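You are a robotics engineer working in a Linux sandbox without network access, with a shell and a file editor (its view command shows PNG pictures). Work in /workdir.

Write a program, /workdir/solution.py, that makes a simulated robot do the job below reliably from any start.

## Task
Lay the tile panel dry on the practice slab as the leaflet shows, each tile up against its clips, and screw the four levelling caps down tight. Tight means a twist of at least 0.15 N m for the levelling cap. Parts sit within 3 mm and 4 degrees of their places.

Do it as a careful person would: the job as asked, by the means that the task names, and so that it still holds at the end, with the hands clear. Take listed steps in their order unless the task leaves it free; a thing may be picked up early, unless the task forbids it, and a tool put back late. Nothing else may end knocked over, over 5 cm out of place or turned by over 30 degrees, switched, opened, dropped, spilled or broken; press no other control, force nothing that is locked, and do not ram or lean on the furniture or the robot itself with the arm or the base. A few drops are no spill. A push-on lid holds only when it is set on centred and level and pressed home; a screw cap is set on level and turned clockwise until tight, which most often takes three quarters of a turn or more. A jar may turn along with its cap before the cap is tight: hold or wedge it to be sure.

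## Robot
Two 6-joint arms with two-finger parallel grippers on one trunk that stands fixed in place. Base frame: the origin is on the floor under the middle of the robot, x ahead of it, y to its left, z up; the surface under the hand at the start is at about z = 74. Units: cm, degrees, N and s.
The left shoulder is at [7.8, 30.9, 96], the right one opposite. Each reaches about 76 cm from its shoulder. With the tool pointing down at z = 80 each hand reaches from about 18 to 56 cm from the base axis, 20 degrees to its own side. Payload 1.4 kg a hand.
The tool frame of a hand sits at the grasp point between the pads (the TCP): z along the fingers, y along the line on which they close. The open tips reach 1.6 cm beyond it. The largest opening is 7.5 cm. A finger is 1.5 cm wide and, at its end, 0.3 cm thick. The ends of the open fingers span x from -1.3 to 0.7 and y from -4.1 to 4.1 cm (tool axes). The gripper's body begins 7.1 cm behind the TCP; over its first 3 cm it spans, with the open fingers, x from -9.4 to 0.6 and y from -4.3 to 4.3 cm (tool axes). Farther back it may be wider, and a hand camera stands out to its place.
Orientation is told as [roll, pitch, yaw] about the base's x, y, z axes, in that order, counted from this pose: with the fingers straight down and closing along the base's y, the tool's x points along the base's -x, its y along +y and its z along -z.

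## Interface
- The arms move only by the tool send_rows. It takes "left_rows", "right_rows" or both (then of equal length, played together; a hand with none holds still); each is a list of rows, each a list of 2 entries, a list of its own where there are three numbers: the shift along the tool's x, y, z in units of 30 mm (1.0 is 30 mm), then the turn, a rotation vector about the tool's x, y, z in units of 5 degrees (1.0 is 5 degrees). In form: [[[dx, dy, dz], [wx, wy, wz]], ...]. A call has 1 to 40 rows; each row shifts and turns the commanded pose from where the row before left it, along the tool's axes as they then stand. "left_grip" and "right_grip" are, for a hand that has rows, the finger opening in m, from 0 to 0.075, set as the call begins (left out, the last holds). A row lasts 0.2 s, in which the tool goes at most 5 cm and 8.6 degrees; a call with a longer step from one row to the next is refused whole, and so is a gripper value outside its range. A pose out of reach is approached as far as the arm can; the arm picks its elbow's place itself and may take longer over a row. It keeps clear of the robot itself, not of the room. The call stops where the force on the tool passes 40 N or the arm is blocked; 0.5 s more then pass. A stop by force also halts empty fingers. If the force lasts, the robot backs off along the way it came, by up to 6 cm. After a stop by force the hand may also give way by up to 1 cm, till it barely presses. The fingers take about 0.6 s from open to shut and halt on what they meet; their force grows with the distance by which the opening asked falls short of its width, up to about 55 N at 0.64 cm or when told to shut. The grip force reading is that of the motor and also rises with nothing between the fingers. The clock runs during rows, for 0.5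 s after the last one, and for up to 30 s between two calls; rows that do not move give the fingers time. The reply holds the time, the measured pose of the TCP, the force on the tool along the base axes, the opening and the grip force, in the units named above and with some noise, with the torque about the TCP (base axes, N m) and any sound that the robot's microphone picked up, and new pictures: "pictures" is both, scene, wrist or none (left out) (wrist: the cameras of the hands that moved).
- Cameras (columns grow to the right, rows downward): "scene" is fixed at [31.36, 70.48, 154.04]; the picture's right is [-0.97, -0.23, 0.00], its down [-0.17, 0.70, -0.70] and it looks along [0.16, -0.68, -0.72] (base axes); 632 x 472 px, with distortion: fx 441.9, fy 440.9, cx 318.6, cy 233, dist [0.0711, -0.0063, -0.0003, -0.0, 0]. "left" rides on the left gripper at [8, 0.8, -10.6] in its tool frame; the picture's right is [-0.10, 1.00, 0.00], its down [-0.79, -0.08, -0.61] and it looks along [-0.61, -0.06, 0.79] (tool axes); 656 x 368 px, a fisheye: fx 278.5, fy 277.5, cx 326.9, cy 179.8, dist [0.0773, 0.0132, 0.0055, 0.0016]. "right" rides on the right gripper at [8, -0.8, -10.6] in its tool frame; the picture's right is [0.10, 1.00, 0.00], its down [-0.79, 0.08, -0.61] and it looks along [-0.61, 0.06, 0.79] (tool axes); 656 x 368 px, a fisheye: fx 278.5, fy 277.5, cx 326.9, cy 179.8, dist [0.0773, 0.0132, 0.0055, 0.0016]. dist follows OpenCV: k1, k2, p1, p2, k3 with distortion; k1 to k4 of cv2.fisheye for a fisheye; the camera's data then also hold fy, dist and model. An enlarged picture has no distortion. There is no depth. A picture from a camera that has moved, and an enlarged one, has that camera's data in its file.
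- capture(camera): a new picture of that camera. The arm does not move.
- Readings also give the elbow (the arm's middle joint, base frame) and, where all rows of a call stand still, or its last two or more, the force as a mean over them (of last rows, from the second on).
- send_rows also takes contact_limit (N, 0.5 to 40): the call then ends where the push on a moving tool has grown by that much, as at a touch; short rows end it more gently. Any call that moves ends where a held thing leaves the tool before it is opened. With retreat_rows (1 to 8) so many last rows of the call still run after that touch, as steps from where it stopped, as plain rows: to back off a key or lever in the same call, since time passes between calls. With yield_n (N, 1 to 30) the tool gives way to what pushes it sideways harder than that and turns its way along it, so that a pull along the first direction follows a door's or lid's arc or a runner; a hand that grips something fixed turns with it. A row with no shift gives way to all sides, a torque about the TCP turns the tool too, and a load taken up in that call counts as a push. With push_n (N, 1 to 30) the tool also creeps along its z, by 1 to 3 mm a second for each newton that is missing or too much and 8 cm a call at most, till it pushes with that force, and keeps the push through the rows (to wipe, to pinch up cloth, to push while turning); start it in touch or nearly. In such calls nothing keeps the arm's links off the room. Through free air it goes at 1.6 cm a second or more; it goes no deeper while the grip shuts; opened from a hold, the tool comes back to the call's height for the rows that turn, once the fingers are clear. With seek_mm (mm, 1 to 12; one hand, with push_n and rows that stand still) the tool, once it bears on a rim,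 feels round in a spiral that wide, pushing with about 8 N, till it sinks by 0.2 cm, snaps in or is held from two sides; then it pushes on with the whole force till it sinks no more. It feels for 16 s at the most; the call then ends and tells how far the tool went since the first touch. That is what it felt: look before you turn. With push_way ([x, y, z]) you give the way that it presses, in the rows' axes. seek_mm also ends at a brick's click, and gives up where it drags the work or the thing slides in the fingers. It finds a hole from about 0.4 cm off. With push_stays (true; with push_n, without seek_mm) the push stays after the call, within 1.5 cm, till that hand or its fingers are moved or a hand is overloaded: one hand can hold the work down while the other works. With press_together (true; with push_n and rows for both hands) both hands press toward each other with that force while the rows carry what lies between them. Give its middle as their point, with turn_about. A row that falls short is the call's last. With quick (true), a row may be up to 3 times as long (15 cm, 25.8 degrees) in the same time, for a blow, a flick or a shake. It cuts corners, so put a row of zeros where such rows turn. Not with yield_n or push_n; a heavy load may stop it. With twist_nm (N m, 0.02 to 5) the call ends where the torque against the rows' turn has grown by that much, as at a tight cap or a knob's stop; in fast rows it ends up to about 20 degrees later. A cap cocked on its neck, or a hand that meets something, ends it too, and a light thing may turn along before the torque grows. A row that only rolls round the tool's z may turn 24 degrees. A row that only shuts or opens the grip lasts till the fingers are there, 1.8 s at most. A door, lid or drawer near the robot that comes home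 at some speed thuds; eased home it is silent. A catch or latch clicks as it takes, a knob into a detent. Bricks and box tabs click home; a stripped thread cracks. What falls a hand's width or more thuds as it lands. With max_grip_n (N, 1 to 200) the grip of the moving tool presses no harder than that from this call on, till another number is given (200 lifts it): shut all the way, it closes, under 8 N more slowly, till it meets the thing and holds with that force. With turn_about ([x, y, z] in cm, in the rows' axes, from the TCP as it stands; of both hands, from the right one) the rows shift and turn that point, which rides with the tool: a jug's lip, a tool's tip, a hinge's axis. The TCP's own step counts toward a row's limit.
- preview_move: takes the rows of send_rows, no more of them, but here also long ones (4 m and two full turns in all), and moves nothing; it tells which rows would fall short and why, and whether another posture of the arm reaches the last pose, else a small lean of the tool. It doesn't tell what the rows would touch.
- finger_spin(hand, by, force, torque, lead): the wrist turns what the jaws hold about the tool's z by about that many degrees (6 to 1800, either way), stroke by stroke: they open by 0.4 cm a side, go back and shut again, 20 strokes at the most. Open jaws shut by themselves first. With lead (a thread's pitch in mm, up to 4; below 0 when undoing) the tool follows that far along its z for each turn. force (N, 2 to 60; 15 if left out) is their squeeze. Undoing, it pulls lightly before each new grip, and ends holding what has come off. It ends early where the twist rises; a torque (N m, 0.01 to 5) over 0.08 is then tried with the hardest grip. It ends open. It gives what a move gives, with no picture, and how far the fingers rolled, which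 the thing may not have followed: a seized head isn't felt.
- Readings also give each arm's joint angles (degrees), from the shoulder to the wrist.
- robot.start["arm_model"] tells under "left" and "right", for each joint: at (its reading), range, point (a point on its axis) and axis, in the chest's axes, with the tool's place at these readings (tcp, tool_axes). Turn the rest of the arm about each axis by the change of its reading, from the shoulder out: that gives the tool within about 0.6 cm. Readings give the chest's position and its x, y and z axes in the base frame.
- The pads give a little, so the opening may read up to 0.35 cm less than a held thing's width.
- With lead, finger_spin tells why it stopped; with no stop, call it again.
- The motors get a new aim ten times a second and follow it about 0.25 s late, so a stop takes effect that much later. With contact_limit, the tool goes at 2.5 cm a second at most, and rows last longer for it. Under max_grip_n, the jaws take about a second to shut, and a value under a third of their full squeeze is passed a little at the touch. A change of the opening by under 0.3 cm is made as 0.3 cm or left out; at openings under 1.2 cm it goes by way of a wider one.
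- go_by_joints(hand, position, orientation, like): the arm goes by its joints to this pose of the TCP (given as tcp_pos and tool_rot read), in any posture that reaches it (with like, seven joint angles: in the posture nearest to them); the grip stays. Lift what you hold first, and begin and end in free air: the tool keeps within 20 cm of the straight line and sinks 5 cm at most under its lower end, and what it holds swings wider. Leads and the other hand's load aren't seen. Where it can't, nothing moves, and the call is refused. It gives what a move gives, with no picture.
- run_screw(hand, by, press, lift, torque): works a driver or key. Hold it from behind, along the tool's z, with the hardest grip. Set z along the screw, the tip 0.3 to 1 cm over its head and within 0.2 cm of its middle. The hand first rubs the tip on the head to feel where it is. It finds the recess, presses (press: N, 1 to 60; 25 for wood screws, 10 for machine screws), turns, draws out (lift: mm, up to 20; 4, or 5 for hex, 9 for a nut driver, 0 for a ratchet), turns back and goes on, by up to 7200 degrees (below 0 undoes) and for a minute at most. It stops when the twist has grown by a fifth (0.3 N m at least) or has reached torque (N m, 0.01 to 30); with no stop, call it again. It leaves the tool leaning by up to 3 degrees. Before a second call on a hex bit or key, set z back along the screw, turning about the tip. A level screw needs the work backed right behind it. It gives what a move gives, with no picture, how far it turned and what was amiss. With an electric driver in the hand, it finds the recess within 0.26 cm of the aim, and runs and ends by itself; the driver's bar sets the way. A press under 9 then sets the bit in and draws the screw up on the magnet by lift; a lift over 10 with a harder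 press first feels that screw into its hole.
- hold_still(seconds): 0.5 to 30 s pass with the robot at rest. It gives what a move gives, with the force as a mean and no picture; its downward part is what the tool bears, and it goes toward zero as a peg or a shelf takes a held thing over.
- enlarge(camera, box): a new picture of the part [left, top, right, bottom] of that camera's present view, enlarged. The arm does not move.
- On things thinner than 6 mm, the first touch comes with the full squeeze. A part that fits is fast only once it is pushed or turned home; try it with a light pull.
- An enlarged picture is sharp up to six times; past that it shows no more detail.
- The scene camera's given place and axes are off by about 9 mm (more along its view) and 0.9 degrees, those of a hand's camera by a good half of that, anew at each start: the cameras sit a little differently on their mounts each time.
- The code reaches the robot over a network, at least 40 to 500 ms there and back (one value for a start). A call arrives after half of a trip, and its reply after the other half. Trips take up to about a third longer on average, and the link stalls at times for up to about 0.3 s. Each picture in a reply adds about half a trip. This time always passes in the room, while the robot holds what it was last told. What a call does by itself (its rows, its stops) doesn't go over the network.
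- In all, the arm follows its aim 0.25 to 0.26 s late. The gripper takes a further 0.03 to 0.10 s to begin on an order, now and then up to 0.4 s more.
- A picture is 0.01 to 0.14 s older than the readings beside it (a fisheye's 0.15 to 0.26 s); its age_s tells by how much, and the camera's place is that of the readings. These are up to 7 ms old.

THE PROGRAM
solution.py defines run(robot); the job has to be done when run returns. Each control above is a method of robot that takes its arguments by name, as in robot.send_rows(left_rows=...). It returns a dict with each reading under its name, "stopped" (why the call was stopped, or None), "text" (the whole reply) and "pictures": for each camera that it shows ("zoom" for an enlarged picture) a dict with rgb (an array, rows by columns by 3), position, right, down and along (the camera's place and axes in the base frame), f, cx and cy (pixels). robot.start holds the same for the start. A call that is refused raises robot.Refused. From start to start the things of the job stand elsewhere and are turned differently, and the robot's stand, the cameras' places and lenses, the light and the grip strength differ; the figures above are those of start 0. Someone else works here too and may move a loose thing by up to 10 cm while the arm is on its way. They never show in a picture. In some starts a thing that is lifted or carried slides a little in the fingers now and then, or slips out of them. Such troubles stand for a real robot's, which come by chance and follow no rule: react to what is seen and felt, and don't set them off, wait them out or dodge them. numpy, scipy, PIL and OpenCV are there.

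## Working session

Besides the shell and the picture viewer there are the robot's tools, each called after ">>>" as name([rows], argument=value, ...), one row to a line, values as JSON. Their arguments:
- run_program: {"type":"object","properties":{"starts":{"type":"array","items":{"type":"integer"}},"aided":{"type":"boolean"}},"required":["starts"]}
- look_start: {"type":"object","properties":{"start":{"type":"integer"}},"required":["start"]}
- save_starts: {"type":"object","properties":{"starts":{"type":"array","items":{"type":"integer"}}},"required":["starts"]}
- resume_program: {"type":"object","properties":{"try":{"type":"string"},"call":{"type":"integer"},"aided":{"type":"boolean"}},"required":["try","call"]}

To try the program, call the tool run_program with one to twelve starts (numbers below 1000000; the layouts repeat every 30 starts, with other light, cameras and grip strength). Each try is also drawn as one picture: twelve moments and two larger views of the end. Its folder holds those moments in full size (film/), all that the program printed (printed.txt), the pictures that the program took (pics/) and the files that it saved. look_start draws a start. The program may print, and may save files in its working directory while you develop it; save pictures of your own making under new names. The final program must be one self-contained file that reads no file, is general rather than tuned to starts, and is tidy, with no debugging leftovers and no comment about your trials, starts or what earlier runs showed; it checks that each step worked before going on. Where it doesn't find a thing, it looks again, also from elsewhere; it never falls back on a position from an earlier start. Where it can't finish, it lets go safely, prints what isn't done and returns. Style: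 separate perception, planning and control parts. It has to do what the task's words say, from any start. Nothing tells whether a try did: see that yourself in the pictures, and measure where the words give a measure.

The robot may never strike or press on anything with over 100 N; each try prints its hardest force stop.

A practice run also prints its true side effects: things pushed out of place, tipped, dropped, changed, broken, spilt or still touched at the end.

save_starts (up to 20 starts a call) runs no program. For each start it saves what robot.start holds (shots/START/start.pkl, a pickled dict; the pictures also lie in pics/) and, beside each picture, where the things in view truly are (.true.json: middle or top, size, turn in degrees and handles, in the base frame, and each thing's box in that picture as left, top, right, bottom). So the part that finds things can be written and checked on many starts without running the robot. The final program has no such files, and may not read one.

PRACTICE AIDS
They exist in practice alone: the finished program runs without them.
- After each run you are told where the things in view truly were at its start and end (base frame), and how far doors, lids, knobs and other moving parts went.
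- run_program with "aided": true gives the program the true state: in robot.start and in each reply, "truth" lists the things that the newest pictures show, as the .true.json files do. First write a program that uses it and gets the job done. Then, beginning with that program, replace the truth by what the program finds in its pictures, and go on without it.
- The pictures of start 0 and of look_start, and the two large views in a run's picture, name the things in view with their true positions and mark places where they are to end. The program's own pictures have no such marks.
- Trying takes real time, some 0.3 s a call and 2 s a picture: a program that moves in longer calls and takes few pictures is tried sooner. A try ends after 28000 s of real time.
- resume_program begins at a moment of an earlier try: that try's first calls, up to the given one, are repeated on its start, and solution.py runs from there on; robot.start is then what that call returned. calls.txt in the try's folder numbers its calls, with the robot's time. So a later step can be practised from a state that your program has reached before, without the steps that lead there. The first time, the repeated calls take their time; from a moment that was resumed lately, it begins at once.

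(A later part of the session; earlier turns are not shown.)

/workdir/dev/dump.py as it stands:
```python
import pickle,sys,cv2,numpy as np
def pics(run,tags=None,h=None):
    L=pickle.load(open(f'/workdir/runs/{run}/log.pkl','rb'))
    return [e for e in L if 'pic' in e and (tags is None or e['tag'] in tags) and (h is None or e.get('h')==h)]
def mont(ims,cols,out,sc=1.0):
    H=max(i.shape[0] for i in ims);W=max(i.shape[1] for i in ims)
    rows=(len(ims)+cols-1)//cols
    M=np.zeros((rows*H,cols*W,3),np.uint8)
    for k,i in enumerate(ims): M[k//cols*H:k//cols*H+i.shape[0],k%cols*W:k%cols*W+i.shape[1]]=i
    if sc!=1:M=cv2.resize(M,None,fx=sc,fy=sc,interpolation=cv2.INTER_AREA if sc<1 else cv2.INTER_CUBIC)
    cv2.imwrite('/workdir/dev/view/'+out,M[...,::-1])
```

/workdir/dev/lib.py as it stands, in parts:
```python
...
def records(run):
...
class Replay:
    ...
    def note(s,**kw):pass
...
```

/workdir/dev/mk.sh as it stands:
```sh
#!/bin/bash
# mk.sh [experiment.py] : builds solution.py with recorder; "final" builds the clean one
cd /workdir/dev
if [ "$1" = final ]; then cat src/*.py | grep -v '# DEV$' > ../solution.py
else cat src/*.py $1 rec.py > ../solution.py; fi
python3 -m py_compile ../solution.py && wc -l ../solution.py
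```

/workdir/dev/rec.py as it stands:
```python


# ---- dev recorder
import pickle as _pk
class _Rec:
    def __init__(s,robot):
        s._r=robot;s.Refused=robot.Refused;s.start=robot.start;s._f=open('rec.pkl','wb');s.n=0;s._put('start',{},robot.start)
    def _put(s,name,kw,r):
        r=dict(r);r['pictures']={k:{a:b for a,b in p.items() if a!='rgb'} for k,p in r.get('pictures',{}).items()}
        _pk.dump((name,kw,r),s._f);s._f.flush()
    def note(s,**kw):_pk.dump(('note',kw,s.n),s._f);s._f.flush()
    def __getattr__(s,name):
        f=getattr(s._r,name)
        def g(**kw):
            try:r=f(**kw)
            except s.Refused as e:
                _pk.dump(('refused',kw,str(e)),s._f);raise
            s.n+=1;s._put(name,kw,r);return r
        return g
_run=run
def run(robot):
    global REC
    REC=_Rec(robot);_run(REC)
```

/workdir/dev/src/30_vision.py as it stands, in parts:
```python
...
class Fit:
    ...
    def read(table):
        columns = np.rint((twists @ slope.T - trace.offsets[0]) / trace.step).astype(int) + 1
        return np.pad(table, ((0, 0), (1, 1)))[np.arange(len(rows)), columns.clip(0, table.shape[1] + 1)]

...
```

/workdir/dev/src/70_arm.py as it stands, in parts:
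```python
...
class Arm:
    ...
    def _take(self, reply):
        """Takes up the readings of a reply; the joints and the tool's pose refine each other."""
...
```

```bash
cd /workdir/dev; cat src/70_arm.py exp/e5.py lib.py
```

```text
# =============================================================================
# Control: moving a soft arm whose joints stick
# =============================================================================

ROW_SHIFT, ROW_TURN, MOST_ROWS = 30.0 / 10, 5.0, 40
STILL_ROW = [[0.0, 0.0, 0.0], [0.0, 0.0, 0.0]]


def read_pose(reply, hand):
    rotation = Rotation.from_euler("xyz", reply[hand + "_tool_rot"], degrees=True).as_matrix()
    return pose(reply[hand + "_tcp_pos"], rotation @ FINGERS_DOWN)


def eased(count):
    """Shares of a way for that many rows, starting and ending gently."""
    speeds = np.minimum(np.minimum(np.arange(1, count + 1), np.arange(count, 0, -1)), 3)
    return np.cumsum(speeds) / speeds.sum()


class Arm:
    """One arm. Friction makes each joint trail its command by an angle that depends on the way
    it turns; the arm learns these angles and leads its commands by them."""

    def __init__(self, robot, hand):
        self.robot, self.hand, self.side = robot, hand, 1 if hand == "left" else -1
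        start = robot.start
        self.linkage = Linkage(self.side, start["chest position"])
        self.eye = Eye(self.linkage, start["pictures"][hand], read_pose(start, hand))
        self.calibration = self.eye.calibration
        self.leads = np.array([[-0.52, -2.0, -1.4, -0.65, -0.7, -0.8], [0.52, 1.65, 0.5, 1.1, 0.75, 0.8]])
        self.aim = read_pose(start, hand)
        self.joints, self.slack = self.linkage.joints(self.aim), np.zeros(6)
        self._take(start)

    @property
    def tool(self):
        return self.calibration.tool(self.joints, self.slack)

    @property
    def posture(self):
        """The joints' readings without their play."""
        return self.joints - self.calibration.play * self.slack

    def _take(self, reply):
        """Takes up the readings of a reply; the joints and the tool's pose refine each other."""
        coarse = np.delete(reply[self.hand + "_joint angles"], 2)
        weights = 1 / np.array([0.006] * 3 + [0.03] * 3)
        slope = derivative(self.linkage.tool, coarse) * weights[:, None]
        misfit = twist_between(self.linkage.tool(coarse), read_pose(reply, self.hand)) * weights
        joints = coarse + np.linalg.solve(slope.T @ slope + np.eye(6) / 0.03 ** 2, slope.T @ misfit)
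        self.slack = np.clip(self.slack + (joints - self.joints) / self.calibration.play, -1, 1)
        self.calibration.travel(joints - self.joints)
        self.joints = joints
        self.opening = reply[self.hand + "_grip_width"]
        self.force = np.array(reply[self.hand + "_contact_force"])
        self.moment = np.array(reply[self.hand + "_moment"])
        return reply

    def _rows(self, aims):
        rows = []
        for aim in aims:
            step = inverse(self.aim) @ aim
            shift, spin = step[:3, 3], turn_vector(step[:3, :3])
            parts = max(1, math.ceil(norm(shift) / 4.9), math.ceil(norm(spin) / 8.5))
            for i in range(parts):
                along = turn(spin * i / parts).T @ shift / parts
                rows.append([(along / ROW_SHIFT).tolist(), (spin / parts / ROW_TURN).tolist()])
            self.aim = aim
        return rows

    def send(self, commands, opening=None, **options):
        """Plays joint commands as rows. Gives the last reply."""
        rows = self._rows([self.linkage.tool(command) for command in commands])
        if opening is not None:
            options[self.hand + "_grip"] = min(max(opening, 0.0), WIDEST_OPENING) / 100
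        for first in range(0, len(rows), MOST_ROWS):
            reply = self._take(self.robot.send_rows(**{self.hand + "_rows": rows[first:first + MOST_ROWS]}, **options))
            if reply["stopped"] or "out of reach" in reply["text"] or options.keys() & {"push_n", "yield_n"}:
                self.take_aim()
                break
        return reply

    def take_aim(self):
        """Sets the command anew where the arm stands, after the robot has changed it by itself."""
        self.aim = self.linkage.tool(self.joints + self.leads.mean(axis=0))
        angles = Rotation.from_matrix(self.aim[:3, :3] @ FINGERS_DOWN).as_euler("xyz", degrees=True)
        self._take(self.robot.go_by_joints(hand=self.hand, position=self.aim[:3, 3].tolist(), orientation=angles.tolist(),
                                           like=np.insert(self.joints, 2, 0.0).tolist()))

    @property
    def command(self):
        return self.linkage.joints(self.aim)

    def lead(self, directions):
        return np.where(directions > 0, self.leads[1], self.leads[0])

    def follow(self, postures, speed=2.0, opening=None, rest=0, free=True, **options):
        """Moves through the postures at about that many cm a row."""
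        way = np.array([self.posture, *postures])
        tools = [self.linkage.tool(posture) for posture in way]
        steps = [twist_between(a, b) for a, b in zip(tools, tools[1:])]
        lengths = np.cumsum([0.0] + [max(norm(s[:3]) / speed, norm(s[3:]) / min(3 * speed, 7.5), 1e-6) for s in steps])
        count = math.ceil(lengths[-1] + min(lengths[-1], 2))
        timed = np.stack([np.interp(np.r_[0, eased(count)] * lengths[-1], lengths, angles) for angles in way.T], 1)
        commands, directions, run = self._led(timed)
        reply = self.send(commands + commands[-1:] * rest, opening, **options)
        if free and not reply["stopped"]:
            self._learn_leads(directions, run)
        return reply

    def _led(self, timed):
        """Commands that lead each joint along its timed angles. Small turns back are left out."""
        ahead, directions, run = self.command - timed[0], np.zeros(6), np.zeros(6)
        commands, held = [], timed[0].copy()
        for i, posture in enumerate(timed[1:], 1):
            coming = np.sign(timed[i:] - timed[i - 1:-1])
            same_way = np.cumprod(coming == coming[0], axis=0).sum(axis=0)
            stretch = timed[i - 1 + same_way, np.arange(6)] - held
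            going = (np.abs(stretch) > 0.08) | (coming[0] == directions)
            going &= (posture - held) * coming[0] > 0
            run = np.where(going, np.where(coming[0] == directions, run, 0) + np.abs(posture - held), run)
            directions = np.where(going, coming[0], directions)
            ahead = np.where(going, self.lead(directions) + self.calibration.play * directions, ahead)
            if i == 1:
                commands.append(held + ahead)
            held = np.where(going, posture, held)
            commands.append(held + ahead)
        return commands, directions, run

    def _learn_leads(self, directions, run):
        trailing = self.command - self.joints
        for j in np.flatnonzero(run > 1.5):
            side = int(directions[j] > 0)
            self.leads[side, j] += 0.15 * np.clip(trailing[j] - self.leads[side, j], -0.6, 0.6)
            self.slack[j] = directions[j]

    def settle(self, target, point, tolerance, turn_tolerance=1.0, tries=6):
        """Creeps until a point of the tool frame is that close to where the target pose has it."""
        about = pose(point)
        scale = 1 / np.concatenate([np.broadcast_to(tolerance, 3), np.broadcast_to(turn_tolerance, 3)])
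        for attempt in range(tries + 1):
            misfit = twist_between(self.tool @ about, target @ about) * scale
            if np.abs(misfit).max() <= 1 or attempt == tries:
                return np.abs(misfit).max() <= 1
            slope = derivative(lambda joints: self.calibration.tool(joints, self.slack) @ about, self.joints)
            self.send([self._creep(slope * scale[:, None], misfit)])

    def _creep(self, slope, misfit):
        """The command that best takes the misfit away, with as few joints moved and reversed as may be."""
        ahead = self.command - self.joints
        doubts = np.linalg.norm(slope, axis=0)
        best = None
        for chosen in itertools.product((0.0, 1.0), repeat=6):
            used = slope * chosen
            change = np.linalg.solve(used.T @ used + 0.3 * np.eye(6), used.T @ misfit)
            short = np.sign(change) * (self.lead(change) - ahead)
            scatter = (0.07 + 0.07 * np.clip(short, 0, 2)) * doubts * chosen
            cost = norm(misfit - used @ change) ** 2 + 0.5 * norm(scatter) ** 2 + 0.3 * norm(change) ** 2
            if any(chosen) and (best is None or cost < best[0]):
                best = cost, change, np.maximum(short, 0) * 0.92
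        _, change, short = best
        direction = np.sign(change)
        return self.command + change + direction * (short + self.calibration.play * (1 - direction * self.slack))

    def relax(self):
        """Takes the push out of the arm, so that it stays put when it is freed."""
        self.send([self.joints + self.leads.mean(axis=0)])

    def grip(self, opening, force=None):
        self.send([self.command], opening, **({"max_grip_n": force} if force else {}))

    def look(self, closely=None):
        """Takes a picture and, if points are given, an enlarged one round them."""
        reply = self._take(self.robot.capture(camera=self.hand))
        look = self.eye.look([reply["pictures"][self.hand]], self.joints, self.slack, self.opening)
        if closely is not None:
            self.enlarge(look, closely)
        return look

    def enlarge(self, look, points):
        wide = look.views[0]
        pixels = wide.project(look.in_camera(points))
        half = np.clip(np.ptp(pixels, axis=0).max() / 2 + 12, 60, 150)
        middle = np.clip((pixels.min(axis=0) + pixels.max(axis=0)) / 2, half, wide.size - half)
        box = [int(v) for v in (*(middle - half), *(middle + half))]
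        look.views.append(View(self.robot.enlarge(camera=self.hand, box=box)["pictures"]["zoom"], self.eye.grey))


np.set_printoptions(precision=2,suppress=True,linewidth=170)
def goto(a,T,speed=3.0,rest=0,**kw):
    q0,q1=a.posture,a.calibration.joints(T)
    return a.follow([q0+(q1-q0)*s for s in np.linspace(0,1,11)[1:]],speed,rest=rest,**kw)
def line(a,T,speed=1.0,**kw):
    T0=a.tool;tw=twist_between(T0,T)
    return a.follow([a.calibration.joints(moved(T0,tw*s)) for s in np.linspace(0,1,7)[1:]],speed,**kw)
def see(a,tag,closely=None):
    p=a.tool;l=a.look(closely);ok=a.eye.learn_from_slab(l,())
    REC.note(tag=tag,ok=ok,pred=p,tool=l.tool,q=a.joints,slack=a.slack,cmd=a.command,eye=l.eye,w=a.opening,state=a.calibration.state.copy());return l
def run(robot):
    a=Arm(robot,'right');l=Arm(robot,'left')
    goto(l,pose((28,42,96-76.2),tool_rotation(0)))
    goto(a,pose((36,-12,97-76.2),tool_rotation(20,10)),rest=2)
    r=a._take(robot.capture(camera='right'));print(a.eye.find_slab(r['pictures']['right'],a.joints,a.slack,a.opening))
    k=a.look(apply(a.tool,[(0,4.5,1.5),(0,-4.5,-2)]));print(a.eye.learn_from_fingers(k))
    for P,R,sp in(((-6,-4,10),(30,10),4.5),((-6,-6,7),(85,0,-10),3),((-7,-5,8),(-40,15),3),((-4,-4,5),(10,20),2)):
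        goto(a,pose(P,tool_rotation(*R)),sp)
        for i in range(4):see(a,f'settle{i}');REC.note(tag='t',t=a.robot.hold_still(seconds=0.5)['time'] if i==2 else 0)
    T=a.tool
    for j,st in((0,.15),(4,.15),(3,.15),(5,.15)):
        for sg in(1,-1):
            e=np.eye(6)[j]*sg;c=a.command;c[j]=a.joints[j]+a.lead(e)[j]
            for i in range(5):
                c=c+e*st;a.send([c,c]);see(a,f'play{j}')
    rng=np.random.default_rng(1)
    for i in range(8):
        T=pose(np.array((-5,-5,3.5))+rng.normal(size=3)*(1.5,1.5,0.3),tool_rotation(10+rng.normal()*5,15))
        n=REC.n;line(a,shifted(T,UP*2),2);line(a,T);e=twist_between(a.tool,T);ok=a.settle(T,(0,0,1),0.05,0.6);see(a,'servo')
        print('servo',e[:3],ok,REC.n-n-3,twist_between(a.tool,T))
    for tilt in(0,20):
        line(a,pose((-7,-10,3.0),tool_rotation(20,tilt)),2,opening=3);see(a,'pre')
        T=a.tool
        for z in(1.9,1.6,1.3,1.0,0.6,0.0):
            line(a,pose((*T[:2,3],z),T[:3,:3]),0.3,free=False,rest=1);see(a,'down')
            tips=apply(a.tool,[(x,y,1.34) for x in(-.56,.55) for y in(-1.6,1.6)]);print('down',tilt,z,a.tool[:3,3],tips[:,2],a.force)
        line(a,shifted(T,UP),1)
    print(a.leads,a.calibration.state[6:12])
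import glob,pickle,time,sys,os
for f in sorted(glob.glob('/workdir/dev/src/*.py')): exec(compile(open(f).read(),f,'exec'))
np.set_printoptions(precision=2,suppress=True,linewidth=170)
from dump import mont
def draw(im,kind,placed,look,view,others=(),col=(0,255,255),sc=1):
    vis=visible_edges(kind.shape,placed,look,others);t=Trace(kind,placed,look,view,vis,2)
    if t.count:
        for p,o in zip(t.pixels,t.outline):cv2.circle(im,tuple(int(round(((x+.5)*sc-.5)*8)) for x in p),8,col if o else (255,0,255),-1,cv2.LINE_AA,3)
def img(view,sc=1):
    im=np.clip(view.image*175,0,255).astype(np.uint8)
    return cv2.resize(im,None,fx=sc,fy=sc,interpolation=cv2.INTER_CUBIC) if sc!=1 else im.copy()
def drawres(im,kind,placed,look,view,others=(),sc=1):
    vis=visible_edges(kind.shape,placed,look,others);t=Trace(kind,placed,look,view,vis,3)
    if not t.count:return
    o,st=t.matches(np.zeros(t.count),2.2);noise=np.hypot(0.35,0.015*np.linalg.norm(t.gain,axis=1))
    for p,oo,s,n,ol in zip(t.pixels,o,st,noise,t.outline):
        col=((0,255,0) if ol else (0,200,255)) if abs(oo)<2.2*n and s>0.12 else (255,0,0) if s>0.12 else (255,0,255)
        cv2.circle(im,tuple(int(round(((x+.5)*sc-.5)*8)) for x in p),9,col,-1,cv2.LINE_AA,3)
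def records(run):
    d=run if run.startswith('/') else '/workdir/runs/'+run;out=[];n=0
    with open(d+'/rec.pkl','rb') as f:
        while True:
            try:e=pickle.load(f)
            except EOFError:break
            if e[0] not in('note','refused'):
                if e[0]!='start':n+=1
                e[2]['_n']=n;e[2]['_d']=d
            out.append(e)
    return out
def with_rgb(r):
    r=dict(r);r['pictures']={k:dict(p,rgb=cv2.imread(f"{r['_d']}/pics/{r['_n']:03d}_{k}.png")[...,::-1].copy()) for k,p in r['pictures'].items()};return r
class End(BaseException):pass
class Replay:
    class Refused(Exception):pass
    def __init__(s,run,stop=None):
        s.L=[e for e in records(run) if e[0]!='note'];s.start=with_rgb(s.L[0][2]);s.i=0;s.n=0;s.stop=stop
    def note(s,**kw):pass
    def __getattr__(s,name):
        def g(**kw):
            s.i+=1
            if s.i>=len(s.L) or (s.stop and s.n>=s.stop):raise End('end')
            e=s.L[s.i]
            if e[0]=='refused':raise s.Refused(e[2])
            if e[0]!=name:raise End(f'diverged at {s.n+1}: {name} vs {e[0]}')
            s.n+=1;return with_rgb(e[2])
        return g
```

```bash
cd /workdir/dev; cat ds.py t2.py ba.py dump.py; python3 - <<'E'
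exec(open('lib.py').read())
L=records('008_start4')
for e in L:
    print(e[0], {k:(v if not isinstance(v,list) else len(v)) for k,v in e[1].items()}, list(e[2].keys()) if isinstance(e[2],dict) else e[2])
print(L[-1][2]['text'])
print(L[-2][2]['text'])
print(L[-1][2]['pictures'])
E
```

```text
exec(open('/workdir/dev/lib.py').read())
CHEST=np.array([-0.01,0.02,96.01])
def entries(run):
    "yields (hand,tag,[pics],joints,slack,opening) and truth"
    L=pickle.load(open(f'/workdir/runs/{run}/log.pkl','rb'));out=[];cmd={}
    for e in L:
        if 'cp' in e: cmd[e['h']]=pose(e['cp'],e['cR'])
        elif 'pic' in e and 'h' in e:
            lk=Linkage(1 if e['h']=='left' else -1,CHEST);T=pose(e['p'],e['R']);q=lk.joints(T)
            if e['pic'].get('model')!='fisheye': out[-1]['pics'].append(e['pic']);continue
            out.append(dict(h=e['h'],tag=e['tag'],pics=[e['pic']],q=q,T=T,slack=np.tanh((lk.joints(cmd[e['h']])-q)/0.3),w=e['w'],lk=lk))
    return out,L[0]
exec(open('/workdir/dev/ds.py').read())
def calibrated(run,h,show=False):
    E,S=entries(run);es=[e for e in E if e['h']==h];e=es[0];eye=Eye(e['lk'],e['pics'][0],e['T'])
    ok=eye.find_slab(e['pics'][0],e['q'],e['slack'],e['w']);o=[]
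    for i,e in enumerate(es):
        eye.calibration.travel(e['q']-eye.joints);look=eye.look(e['pics'],e['q'],e['slack'],e['w']);look.tag=e['tag']
        if i==1:
            ok=eye.learn_from_fingers(look)
            if show:print('F%.2f'%eye.last.agreement if ok else 'F-',end=' ')
        e0=look.tool.copy();ok=eye.learn_from_slab(look,());d=twist_between(e0,look.tool);o.append(look)
        if show:print('%.2f/%.2f'%(eye.last.agreement,norm(d[:3])) if ok else '-',end=' ')
    if show:print()
    return eye,o,S
if __name__=='__main__':
  for s in range(12):
    for h in('left','right'):calibrated(f'007_start{s}',h,True)
def bundle(kind,make,p0,psig,groups,iters=4,tol=(3,2,1.5,1.5,1.5,1.5,1.5,1.5),verbose=True):
    """groups: dict(looks=[(look,rel)], pose, prior(pose), spread, others); make(p,look)->Shape.  rel: placed=rel@pose"""
    p=np.array(p0,float);psig=np.broadcast_to(np.array(psig,float),p.shape);n=len(p)
    for it in range(iters):
        A=np.diag(1/psig**2);b=(np.array(p0)-p)/psig**2;keep=[];rs=[];cache={};sup=[]
        for g in groups:
            Js=[];Ks=[];os_=[];ss=[];ns=[]
            for look in g['looks']:
                key=round(look.opening,2) if kind.sort=='hand' else 0
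                if key not in cache:
                    sh=make(p,look);d=[]
                    for e in np.eye(n):
                        s2=make(p+1e-5*e,look)
                        from scipy.spatial import cKDTree
                        dist,idx=cKDTree(s2.points).query(sh.points);d.append(np.where(dist[:,None]<1e-3,s2.points[idx]-sh.points,0)/1e-5)
                    cache[key]=sh,np.stack(d,-1)
                sh,dP=cache[key];k=Kind(kind.name,kind.sort,sh,kind.colours)
                vis=visible_edges(sh,g['pose'],look,g.get('others',()))
                for v in look.views:
                    t=Trace(k,g['pose'],look,v,vis,4)
                    if t.count<5:continue
                    o,st=t.matches(np.zeros(t.count),tol[it]*1.5)
                    Js.append(t.slope);Ks.append(np.einsum('ni,ij,njk->nk',t.gain,g['pose'][:3,:3],dP[t.index]));os_.append(o);ss.append(st);ns.append(np.hypot(.35,.015*np.linalg.norm(t.gain,axis=1)))
            if not Js:continue
            J,K,o,st,nz=map(np.concatenate,(Js,Ks,os_,ss,ns));w=st/(1+(o/nz/tol[it])**2)**2/nz**2/3
            I=np.linalg.inv(g['spread']);off=twist_between(g['prior'],g['pose'])
            Hx=np.linalg.inv(I+J.T@(J*w[:,None]));bx=J.T@(w*o)-I@off;C=J.T@(K*w[:,None])
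            A+=K.T@(K*w[:,None])-C.T@Hx@C;b+=K.T@(w*o)-C.T@Hx@bx;keep.append((g,Hx,bx,C));rs.append((o/nz)[st>.12]);sup.append((np.abs(o)<2.2*nz)&(st>.12))
        d=np.linalg.solve(A,b);p+=d
        for g,Hx,bx,C in keep:g['pose']=moved(g['pose'],Hx@(bx-C@d))
        if verbose:print(it,'med %.2f sup %.2f'%(np.median(np.abs(np.concatenate(rs))),np.concatenate(sup).mean()),np.round(p,3).tolist() if it==iters-1 else '')
    if verbose:print('sig',np.round(np.sqrt(np.diag(np.linalg.inv(A))),3).tolist())
    return p
import pickle,sys,cv2,numpy as np
def pics(run,tags=None,h=None):
    L=pickle.load(open(f'/workdir/runs/{run}/log.pkl','rb'))
    return [e for e in L if 'pic' in e and (tags is None or e['tag'] in tags) and (h is None or e.get('h')==h)]
def mont(ims,cols,out,sc=1.0):
    H=max(i.shape[0] for i in ims);W=max(i.shape[1] for i in ims)
    rows=(len(ims)+cols-1)//cols
    M=np.zeros((rows*H,cols*W,3),np.uint8)
    for k,i in enumerate(ims): M[k//cols*H:k//cols*H+i.shape[0],k%cols*W:k%cols*W+i.shape[1]]=i
    if sc!=1:M=cv2.resize(M,None,fx=sc,fy=sc,interpolation=cv2.INTER_AREA if sc<1 else cv2.INTER_CUBIC)
    cv2.imwrite('/workdir/dev/view/'+out,M[...,::-1])
start {} ['stopped', 'text', 'time', 'left_tcp_pos', 'left_tool_rot', 'left_contact_force', 'left_moment', 'left_grip_width', 'left_grasp_force', 'left_joint angles', 'left_elbow', 'right_tcp_pos', 'right_tool_rot', 'right_contact_force', 'right_moment', 'right_grip_width', 'right_grasp_force', 'right_joint angles', 'right_elbow', 'chest position', 'chest axes', 'pictures', 'arm_model', '_n', '_d']
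send_rows {'left_rows': 3} ['stopped', 'text', 'time', 'left_tcp_pos', 'left_tool_rot', 'left_contact_force', 'left_moment', 'left_grip_width', 'left_grasp_force', 'left_joint angles', 'left_elbow', 'right_tcp_pos', 'right_tool_rot', 'right_contact_force', 'right_moment', 'right_grip_width', 'right_grasp_force', 'right_joint angles', 'right_elbow', "left joints allow a turn about the tool's z of", 'chest position', 'chest axes', 'pictures', '_n', '_d']
send_rows {'right_rows': 9} ['stopped', 'text', 'time', 'left_tcp_pos', 'left_tool_rot', 'left_contact_force', 'left_mean force', 'left_moment', 'left_grip_width', 'left_grasp_force', 'left_joint angles', 'left_elbow', 'right_tcp_pos', 'right_tool_rot', 'right_contact_force', 'right_mean force', 'right_moment', 'right_grip_width', 'right_grasp_force', 'right_joint angles', 'right_elbow', "right joints allow a turn about the tool's z of", 'chest position', 'chest axes', 'pictures', '_n', '_d']
capture {'camera': 'right'} ['stopped', 'text', 'taken', 'pictures', '_n', '_d']
taken
time: 3.8
left_tcp_pos: [27.86, 41.8, 96.82]
left_tool_rot: [0.5, -0.2, 0.1]
left_contact_force: [5.5, 3.5, 1.9]
left_mean force: [4.35, 3.54, 1.89]
left_moment: [0.1, -0.03, -0.06]
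left_grip_width: 7.5
left_grasp_force: 0.0
left_joint angles: [-24.0, 3.2, 0.0, 104.0, 72.5, 90.4, -23.9]
left_elbow: [9.21, 31.4, 122.41]
right_tcp_pos: [36.01, -11.67, 97.03]
right_tool_rot: [0.2, -9.6, 20.4]
right_contact_force: [-6.3, -4.2, -3.3]
right_mean force: [-5.98, -3.96, -2.84]
right_moment: [0.08, 0.09, -0.05]
right_grip_width: 7.5
right_grasp_force: 0.2
right_joint angles: [30.9, 18.2, 0.0, 84.7, 67.7, 91.6, 10.3]
right_elbow: [14.79, -24.7, 121.1]
right joints allow a turn about the tool's z of: [110.0, -130.0]
chest position: [0.0, 0.01, 96.0]
chest axes: [[1.0, 0.0, 0.0], [0.0, 1.0, 0.0], [0.0, 0.0, 1.0]]
{'right': {'position': array([ 27.19, -15.81, 106.17]), 'right': array([-0.44,  0.9 , -0.01]), 'down': array([0.61, 0.3 , 0.73]), 'along': array([ 0.66,  0.31, -0.68]), 'f': 278.5, 'cx': 326.9, 'cy': 179.8, 'fy': 277.5, 'dist': array([0.08, 0.01, 0.01, 0.  ]), 'model': 'fisheye', 'age_s': 0.245}}
```

View /workdir/start0/pics/000_scene.png

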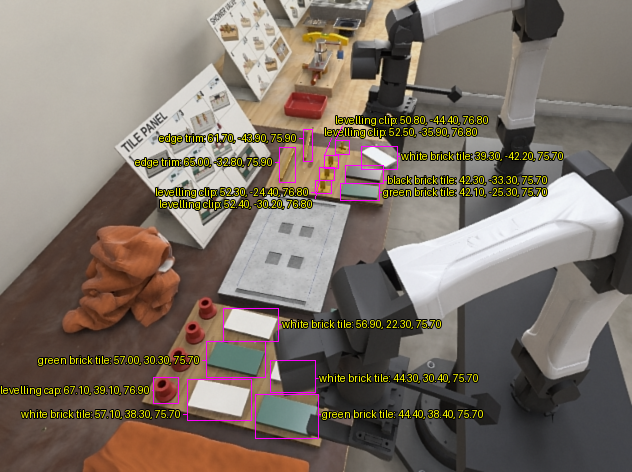

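```bash
cd /workdir/dev; python3 - <<'E'
s=open('src/70_arm.py').read()
s=s.replace("reply = self._take(self.robot.capture(camera=self.hand))","reply = self.robot.capture(camera=self.hand)")
open('src/70_arm.py','w').write(s)
s=open('exp/e5.py').read()
s=s.replace("r=a._take(robot.capture(camera='right'))","r=robot.capture(camera='right')")
s=s.replace("REC.note(tag='t',t=a.robot.hold_still(seconds=0.5)['time'] if i==2 else 0)","REC.note(tag='t',t=a._take(a.robot.hold_still(seconds=0.5))['time'] if i==2 else 0)")
open('exp/e5.py','w').write(s)
E
./mk.sh exp/e5.py
```

```text
1054 ../solution.py
```

>>> run_program(starts=[4,11,2])

```text
start 4: the program crashed; ended at 125 s after 134 calls; force stops 0; side effects: none; picture: runs/009_start4/film.png
truly, at the start (base frame, cm): black brick tile middle [37.7, -34.1, 75.7], turned -3.0 degrees; white brick tile middle [39.3, 31.0, 75.7], turned 0.0 degrees; white brick tile middle [52.0, 39.0, 75.7], turned 2.0 degrees; white brick tile middle [33.4, -43.7, 75.7], turned -16.0 degrees; green brick tile middle [39.3, 39.0, 75.7], turned 0.0 degrees; green brick tile middle [39.3, 23.0, 75.7], turned 2.0 degrees; white brick tile middle [52.0, 23.0, 75.7], turned -2.0 degrees; green brick tile middle [52.0, 31.0, 75.7], turned 0.0 degrees; green brick tile middle [31.6, -25.9, 75.7], turned -2.0 degrees; levelling clip middle [50.4, -23.3, 76.8], turned 61.0 degrees; levelling clip middle [47.9, -31.3, 76.8], turned -1.0 degrees; levelling clip middle [42.7, -41.1, 76.8], turned -9.0 degrees; levelling clip middle [47.8, -42.9, 76.8], turned -1.0 degrees; edge trim middle [54.9, -34.3, 75.9], turned -1.0 degrees; edge trim middle [60.2, -40.0, 75.9], turned -170.0 degrees; levelling cap middle [62.0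, 40.0, 76.9], turned -90.0 degrees
truly, at the end (base frame, cm): black brick tile middle [37.7, -34.1, 75.7], turned -3.0 degrees; white brick tile middle [39.3, 31.0, 75.7], turned 0.0 degrees; white brick tile middle [52.0, 39.0, 75.7], turned 2.0 degrees; white brick tile middle [33.4, -43.7, 75.7], turned -16.0 degrees; green brick tile middle [39.3, 39.0, 75.7], turned 0.0 degrees; green brick tile middle [39.3, 23.0, 75.7], turned 2.0 degrees; white brick tile middle [52.0, 23.0, 75.7], turned -2.0 degrees; green brick tile middle [52.0, 31.0, 75.7], turned 0.0 degrees; green brick tile middle [31.6, -25.9, 75.7], turned -2.0 degrees; levelling clip middle [50.4, -23.3, 76.8], turned 61.0 degrees; levelling clip middle [47.9, -31.3, 76.8], turned -1.0 degrees; levelling clip middle [42.7, -41.1, 76.8], turned -9.0 degrees; levelling clip middle [47.8, -42.9, 76.8], turned -1.0 degrees; edge trim middle [54.9, -34.3, 75.9], turned -1.0 degrees; edge trim middle [60.2, -40.0, 75.9], turned -170.0 degrees; levelling cap middle [62.0, 40.0, 76.9], turned -90.0 degrees
True
True
Traceback (most recent call last):
  File "solution.py", line 1054, in run
    REC=_Rec(robot);_run(REC)
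                    ~~~~^^^^^
  File "solution.py", line 1022, in run
    n=REC.n;line(a,shifted(T,UP*2),2);line(a,T);e=twist_between(a.tool,T);ok=a.settle(T,(0,0,1),0.05,0.6);see(a,'servo')
            ~~~~^^^^^^^^^^^^^^^^^^^^^
  File "solution.py", line 1000, in line
    return a.follow([a.calibration.joints(moved(T0,tw*s)) for s in np.linspace(0,1,7)[1:]],speed,**kw)
           ~~~~~~~~^^^^^^^^^^^^^^^^^^^^^^^^^^^^^^^^^^^^^^^^^^^^^^^^^^^^^^^^^^^^^^^^^^^^^^^^^^^^^^^^^^^
  File "solution.py", line 911, in follow
    reply = self.send(commands + commands[-1:] * rest, opening, **options)
  File "solution.py", line 884, in send
    self.take_aim()
    ~~~~~~~~~~~~~^^
  File "solution.py", line 892, in take_aim
    self._take(self.robot.go_by_joints(hand=self.hand, position=self.aim[:3, 3].tolist(), orientation=angles.tolist(),
               ~~~~~~~~~~~~~~~~~~~~~~~^^^^^^^^^^^^^^^^^^^^^^^^^^^^^^^^^^^^^^^^^^^^^^^^^^^^^^^^^^^^^^^^^^^^^^^^^^^^^^^^
  File "solution.py", line 1046, in g
    try:r=f(**kw)
          ~^^^^^^
Refused: it found no way there; nothing moved

start 11: the program ran to its end; ended at 151 s after 193 calls; force stops 0; side effects: none; picture: runs/009_start11/film.png
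truly, at the start (base frame, cm): black brick tile middle [32.3, -27.7, 75.7], turned -6.0 degrees; white brick tile middle [34.3, 36.0, 75.7], turned 0.0 degrees; white brick tile middle [47.0, 44.0, 75.7], turned 2.0 degrees; white brick tile middle [30.0, -38.8, 75.7], turned -104.0 degrees; green brick tile middle [34.3, 44.0, 75.7], turned 0.0 degrees; green brick tile middle [26.4, 24.6, 75.3], turned -92.0 degrees; white brick tile middle [47.0, 28.0, 75.7], turned -2.0 degrees; green brick tile middle [47.0, 36.0, 75.7], turned 0.0 degrees; green brick tile middle [32.9, -19.8, 75.7], turned -2.0 degrees; levelling clip middle [43.1, -19.8, 76.8], turned -4.0 degrees; levelling clip middle [41.4, -24.7, 76.8], turned -93.0 degrees; levelling clip middle [42.3, -31.4, 76.8], turned -4.0 degrees; levelling clip middle [40.0, -39.7, 76.8], turned -149.0 degrees; edge trim middle [49.5, -29.0, 75.9], turned -4.0 degrees; edge trim middle [54.9, -29.4, 75.9], turned -4.0 degrees; levelling cap middle [57.0, 45.0, 76.9], turned -90.0 degrees
truly, at the end (base frame, cm): black brick tile middle [32.3, -27.7, 75.7], turned -6.0 degrees; white brick tile middle [34.3, 36.0, 75.7], turned 0.0 degrees; white brick tile middle [47.0, 44.0, 75.7], turned 2.0 degrees; white brick tile middle [30.0, -38.8, 75.7], turned -104.0 degrees; green brick tile middle [34.3, 44.0, 75.7], turned 0.0 degrees; green brick tile middle [26.4, 24.6, 75.3], turned -92.0 degrees; white brick tile middle [47.0, 28.0, 75.7], turned -2.0 degrees; green brick tile middle [47.0, 36.0, 75.7], turned 0.0 degrees; green brick tile middle [32.9, -19.8, 75.7], turned -2.0 degrees; levelling clip middle [43.1, -19.8, 76.8], turned -4.0 degrees; levelling clip middle [41.4, -24.7, 76.8], turned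 -93.0 degrees; levelling clip middle [42.3, -31.4, 76.8], turned -4.0 degrees; levelling clip middle [40.0, -39.7, 76.8], turned -149.0 degrees; edge trim middle [49.5, -29.0, 75.9], turned -4.0 degrees; edge trim middle [54.9, -29.4, 75.9], turned -4.0 degrees; levelling cap middle [57.0, 45.0, 76.9], turned -90.0 degrees
True
True
servo [ 0.03  0.   -0.01] True 0 [-0.02  0.03 -0.02 -0.52 -0.09  0.48]
servo [-0.06 -0.04 -0.02] False 6 [-0.09  0.02 -0.06 -0.83  0.3  -0.2 ]
servo [0.07 0.03 0.1 ] False 6 [-0.25 -0.06 -0.17 -0.61  0.58  0.66]
servo [0.01 0.09 0.06] False 6 [-0.04  0.04 -0.05 -0.65  0.33 -0.05]
servo [0.02 0.01 0.17] False 6 [ 0.04  0.01 -0.04 -0.66 -0.03 -0.22]
servo [ 0.05 -0.01  0.04] True 0 [ 0.15  0.04  0.06 -0.05 -0.2  -0.37]
servo [ 0.12 -0.01  0.19] False 6 [ 0.1  -0.26 -0.21 -0.43  0.52  0.05]
servo [ 0.   -0.01  0.03] True 0 [-0.01  0.07  0.08  0.17 -0.2   0.38]
down 0 1.9 [ -7.03 -10.24   1.81] [0.47 0.46 0.48 0.47] [-0.6  0.7  2. ]
down 0 1.6 [-7.03 -9.99  1.52] [0.19 0.17 0.19 0.18] [1.  0.1 2.4]
down 0 1.3 [ -6.96 -10.     1.47] [0.14 0.13 0.14 0.13] [1.1 1.4 5.2]
down 0 1.0 [ -6.96 -10.01   1.47] [0.13 0.12 0.13 0.12] [-1.2  0.1  7. ]
down 0 0.6 [ -6.96 -10.     1.46] [0.13 0.12 0.13 0.12] [0.1 1.4 8.3]
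down 0 0.0 [ -6.95 -10.     1.45] [0.11 0.11 0.11 0.11] [ 0.3  1.7 11.6]
down 20 1.9 [ -7.39 -10.09   1.94] [0.88 0.86 0.51 0.49] [ 0.7 -0.4  3.7]
down 20 1.6 [ -7.48 -10.3    1.57] [0.49 0.47 0.13 0.11] [0.3 1.3 4. ]
down 20 1.3 [ -7.47 -10.3    1.55] [0.47 0.46 0.11 0.09] [-1.8 -2.1  7.6]
down 20 1.0 [ -7.47 -10.29   1.55] [0.47 0.45 0.11 0.09] [-1.2 -3.7  9.2]
down 20 0.6 [ -7.47 -10.3    1.54] [0.47 0.45 0.1  0.09] [-0.3 -2.4 11. ]
down 20 0.0 [ -7.47 -10.29   1.51] [0.44 0.42 0.08 0.06] [-1.7 -5.  14.5]
[[-0.5  -1.78 -1.19 -0.89 -0.74 -1.08]
 [ 0.45  1.36  0.78  1.01  0.78  0.85]] [0.22 0.13 0.04 0.08 0.1  0.12]

start 2: the program ran to its end; ended at 185 s after 196 calls; force stops 0; side effects: none; picture: runs/009_start2/film.png
truly, at the start (base frame, cm): black brick tile middle [42.2, -37.2, 75.7], turned -2.0 degrees; white brick tile middle [44.3, 26.0, 75.7], turned 0.0 degrees; white brick tile middle [57.0, 34.0, 75.7], turned 2.0 degrees; white brick tile middle [37.6, -47.6, 75.7], turned 131.0 degrees; green brick tile middle [44.3, 34.0, 75.7], turned 0.0 degrees; green brick tile middle [44.3, 18.0, 75.7], turned 2.0 degrees; white brick tile middle [57.0, 18.0, 75.7], turned -2.0 degrees; green brick tile middle [57.0, 26.0, 75.7], turned 0.0 degrees; green brick tile middle [42.2, -29.2, 75.7], turned 2.0 degrees; levelling clip middle [52.3, -27.3, 76.8], turned 84.0 degrees; levelling clip middle [52.4, -34.3, 76.8], turned 0.0 degrees; levelling clip middle [52.4, -40.1, 76.8], turned 0.0 degrees; levelling clip middle [49.5, -46.1, 76.8], turned -180.0 degrees; edge trim middle [58.2, -34.7, 75.9], turned -166.0 degrees; edge trim middle [64.9, -37.2, 75.9], turned 0.0 degrees; levelling cap middle [67.0, 35.0, 76.9],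 turned -90.0 degrees
truly, at the end (base frame, cm): black brick tile middle [42.2, -37.2, 75.7], turned -2.0 degrees; white brick tile middle [44.3, 26.0, 75.7], turned 0.0 degrees; white brick tile middle [57.0, 34.0, 75.7], turned 2.0 degrees; white brick tile middle [37.6, -47.6, 75.7], turned 131.0 degrees; green brick tile middle [44.3, 34.0, 75.7], turned 0.0 degrees; green brick tile middle [44.3, 18.0, 75.7], turned 2.0 degrees; white brick tile middle [57.0, 18.0, 75.7], turned -2.0 degrees; green brick tile middle [57.0, 26.0, 75.7], turned 0.0 degrees; green brick tile middle [42.2, -29.2, 75.7], turned 2.0 degrees; levelling clip middle [52.3, -27.3, 76.8], turned 84.0 degrees; levelling clip middle [52.4, -34.3, 76.8], turned 0.0 degrees; levelling clip middle [52.4, -40.1, 76.8], turned 0.0 degrees; levelling clip middle [49.5, -46.1, 76.8], turned -180.0 degrees; edge trim middle [58.2, -34.7, 75.9], turned -166.0 degrees; edge trim middle [64.9, -37.2, 75.9], turned 0.0 degrees; levelling cap middle [67.0, 35.0, 76.9], turned -90.0 degrees
True
True
servo [ 0.04 -0.08 -0.04] False 6 [ 0.03  0.    0.05  0.72 -0.46  0.28]
servo [-0.07  0.16  0.02] False 6 [ 0.08  0.05  0.1  -0.35 -1.01  0.41]
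servo [ 0.07 -0.06 -0.01] False 6 [-0.04 -0.01 -0.09  0.57 -0.26  0.06]
servo [0.08 0.06 0.06] False 6 [-0.18 -0.1  -0.2  -0.52 -0.25  0.18]
servo [ 0.02 -0.01  0.01] True 0 [ 0.   -0.01  0.01 -0.24  0.08  0.06]
servo [ 0.13 -0.04  0.22] False 6 [-0.14 -0.12 -0.01  0.25 -0.44 -0.3 ]
servo [-0.02 -0.06  0.09] True 3 [ 0.09 -0.03  0.02  0.25  0.2  -0.14]
servo [-0.   -0.01 -0.03] True 0 [-0.01  0.03 -0.04 -0.06  0.03  0.21]
down 0 1.9 [ -6.97 -10.05   2.02] [0.67 0.69 0.67 0.68] [0.3 1.8 2.3]
down 0 1.6 [ -7.1  -10.15   1.47] [0.12 0.13 0.13 0.13] [-2.1 -0.7  4.4]
down 0 1.3 [ -7.11 -10.15   1.46] [0.12 0.12 0.12 0.12] [ 1.  -0.7  5.3]
down 0 1.0 [ -7.09 -10.15   1.45] [0.11 0.11 0.12 0.12] [-5.9 -2.4  6.1]
down 0 0.6 [ -7.09 -10.15   1.45] [0.11 0.11 0.12 0.11] [ 1.  -1.6  8.3]
down 0 0.0 [ -7.09 -10.15   1.44] [0.1 0.1 0.1 0.1] [ 4.  -0.2 10.2]
down 20 1.9 [ -7.15 -10.12   1.93] [0.85 0.85 0.48 0.48] [0.1 1.2 3.6]
down 20 1.6 [ -7.35 -10.07   1.57] [0.49 0.49 0.13 0.12] [-2.2 -1.7  4.6]
down 20 1.3 [ -7.34 -10.08   1.55] [0.47 0.47 0.1  0.11] [-2.5 -0.2  6.2]
down 20 1.0 [ -7.34 -10.08   1.55] [0.47 0.47 0.1  0.11] [-3.6  1.7  8.2]
down 20 0.6 [ -7.34 -10.08   1.55] [0.47 0.47 0.11 0.11] [-7.1 -1.5 10.2]
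down 20 0.0 [ -7.34 -10.08   1.55] [0.47 0.47 0.11 0.11] [-4.1  0.3 12.5]
[[-0.45 -1.87 -1.32 -0.81 -0.8  -1.09]
 [ 0.46  1.66  0.66  1.14  0.83  1.01]] [0.18 0.01 0.01 0.01 0.13 0.09]
```

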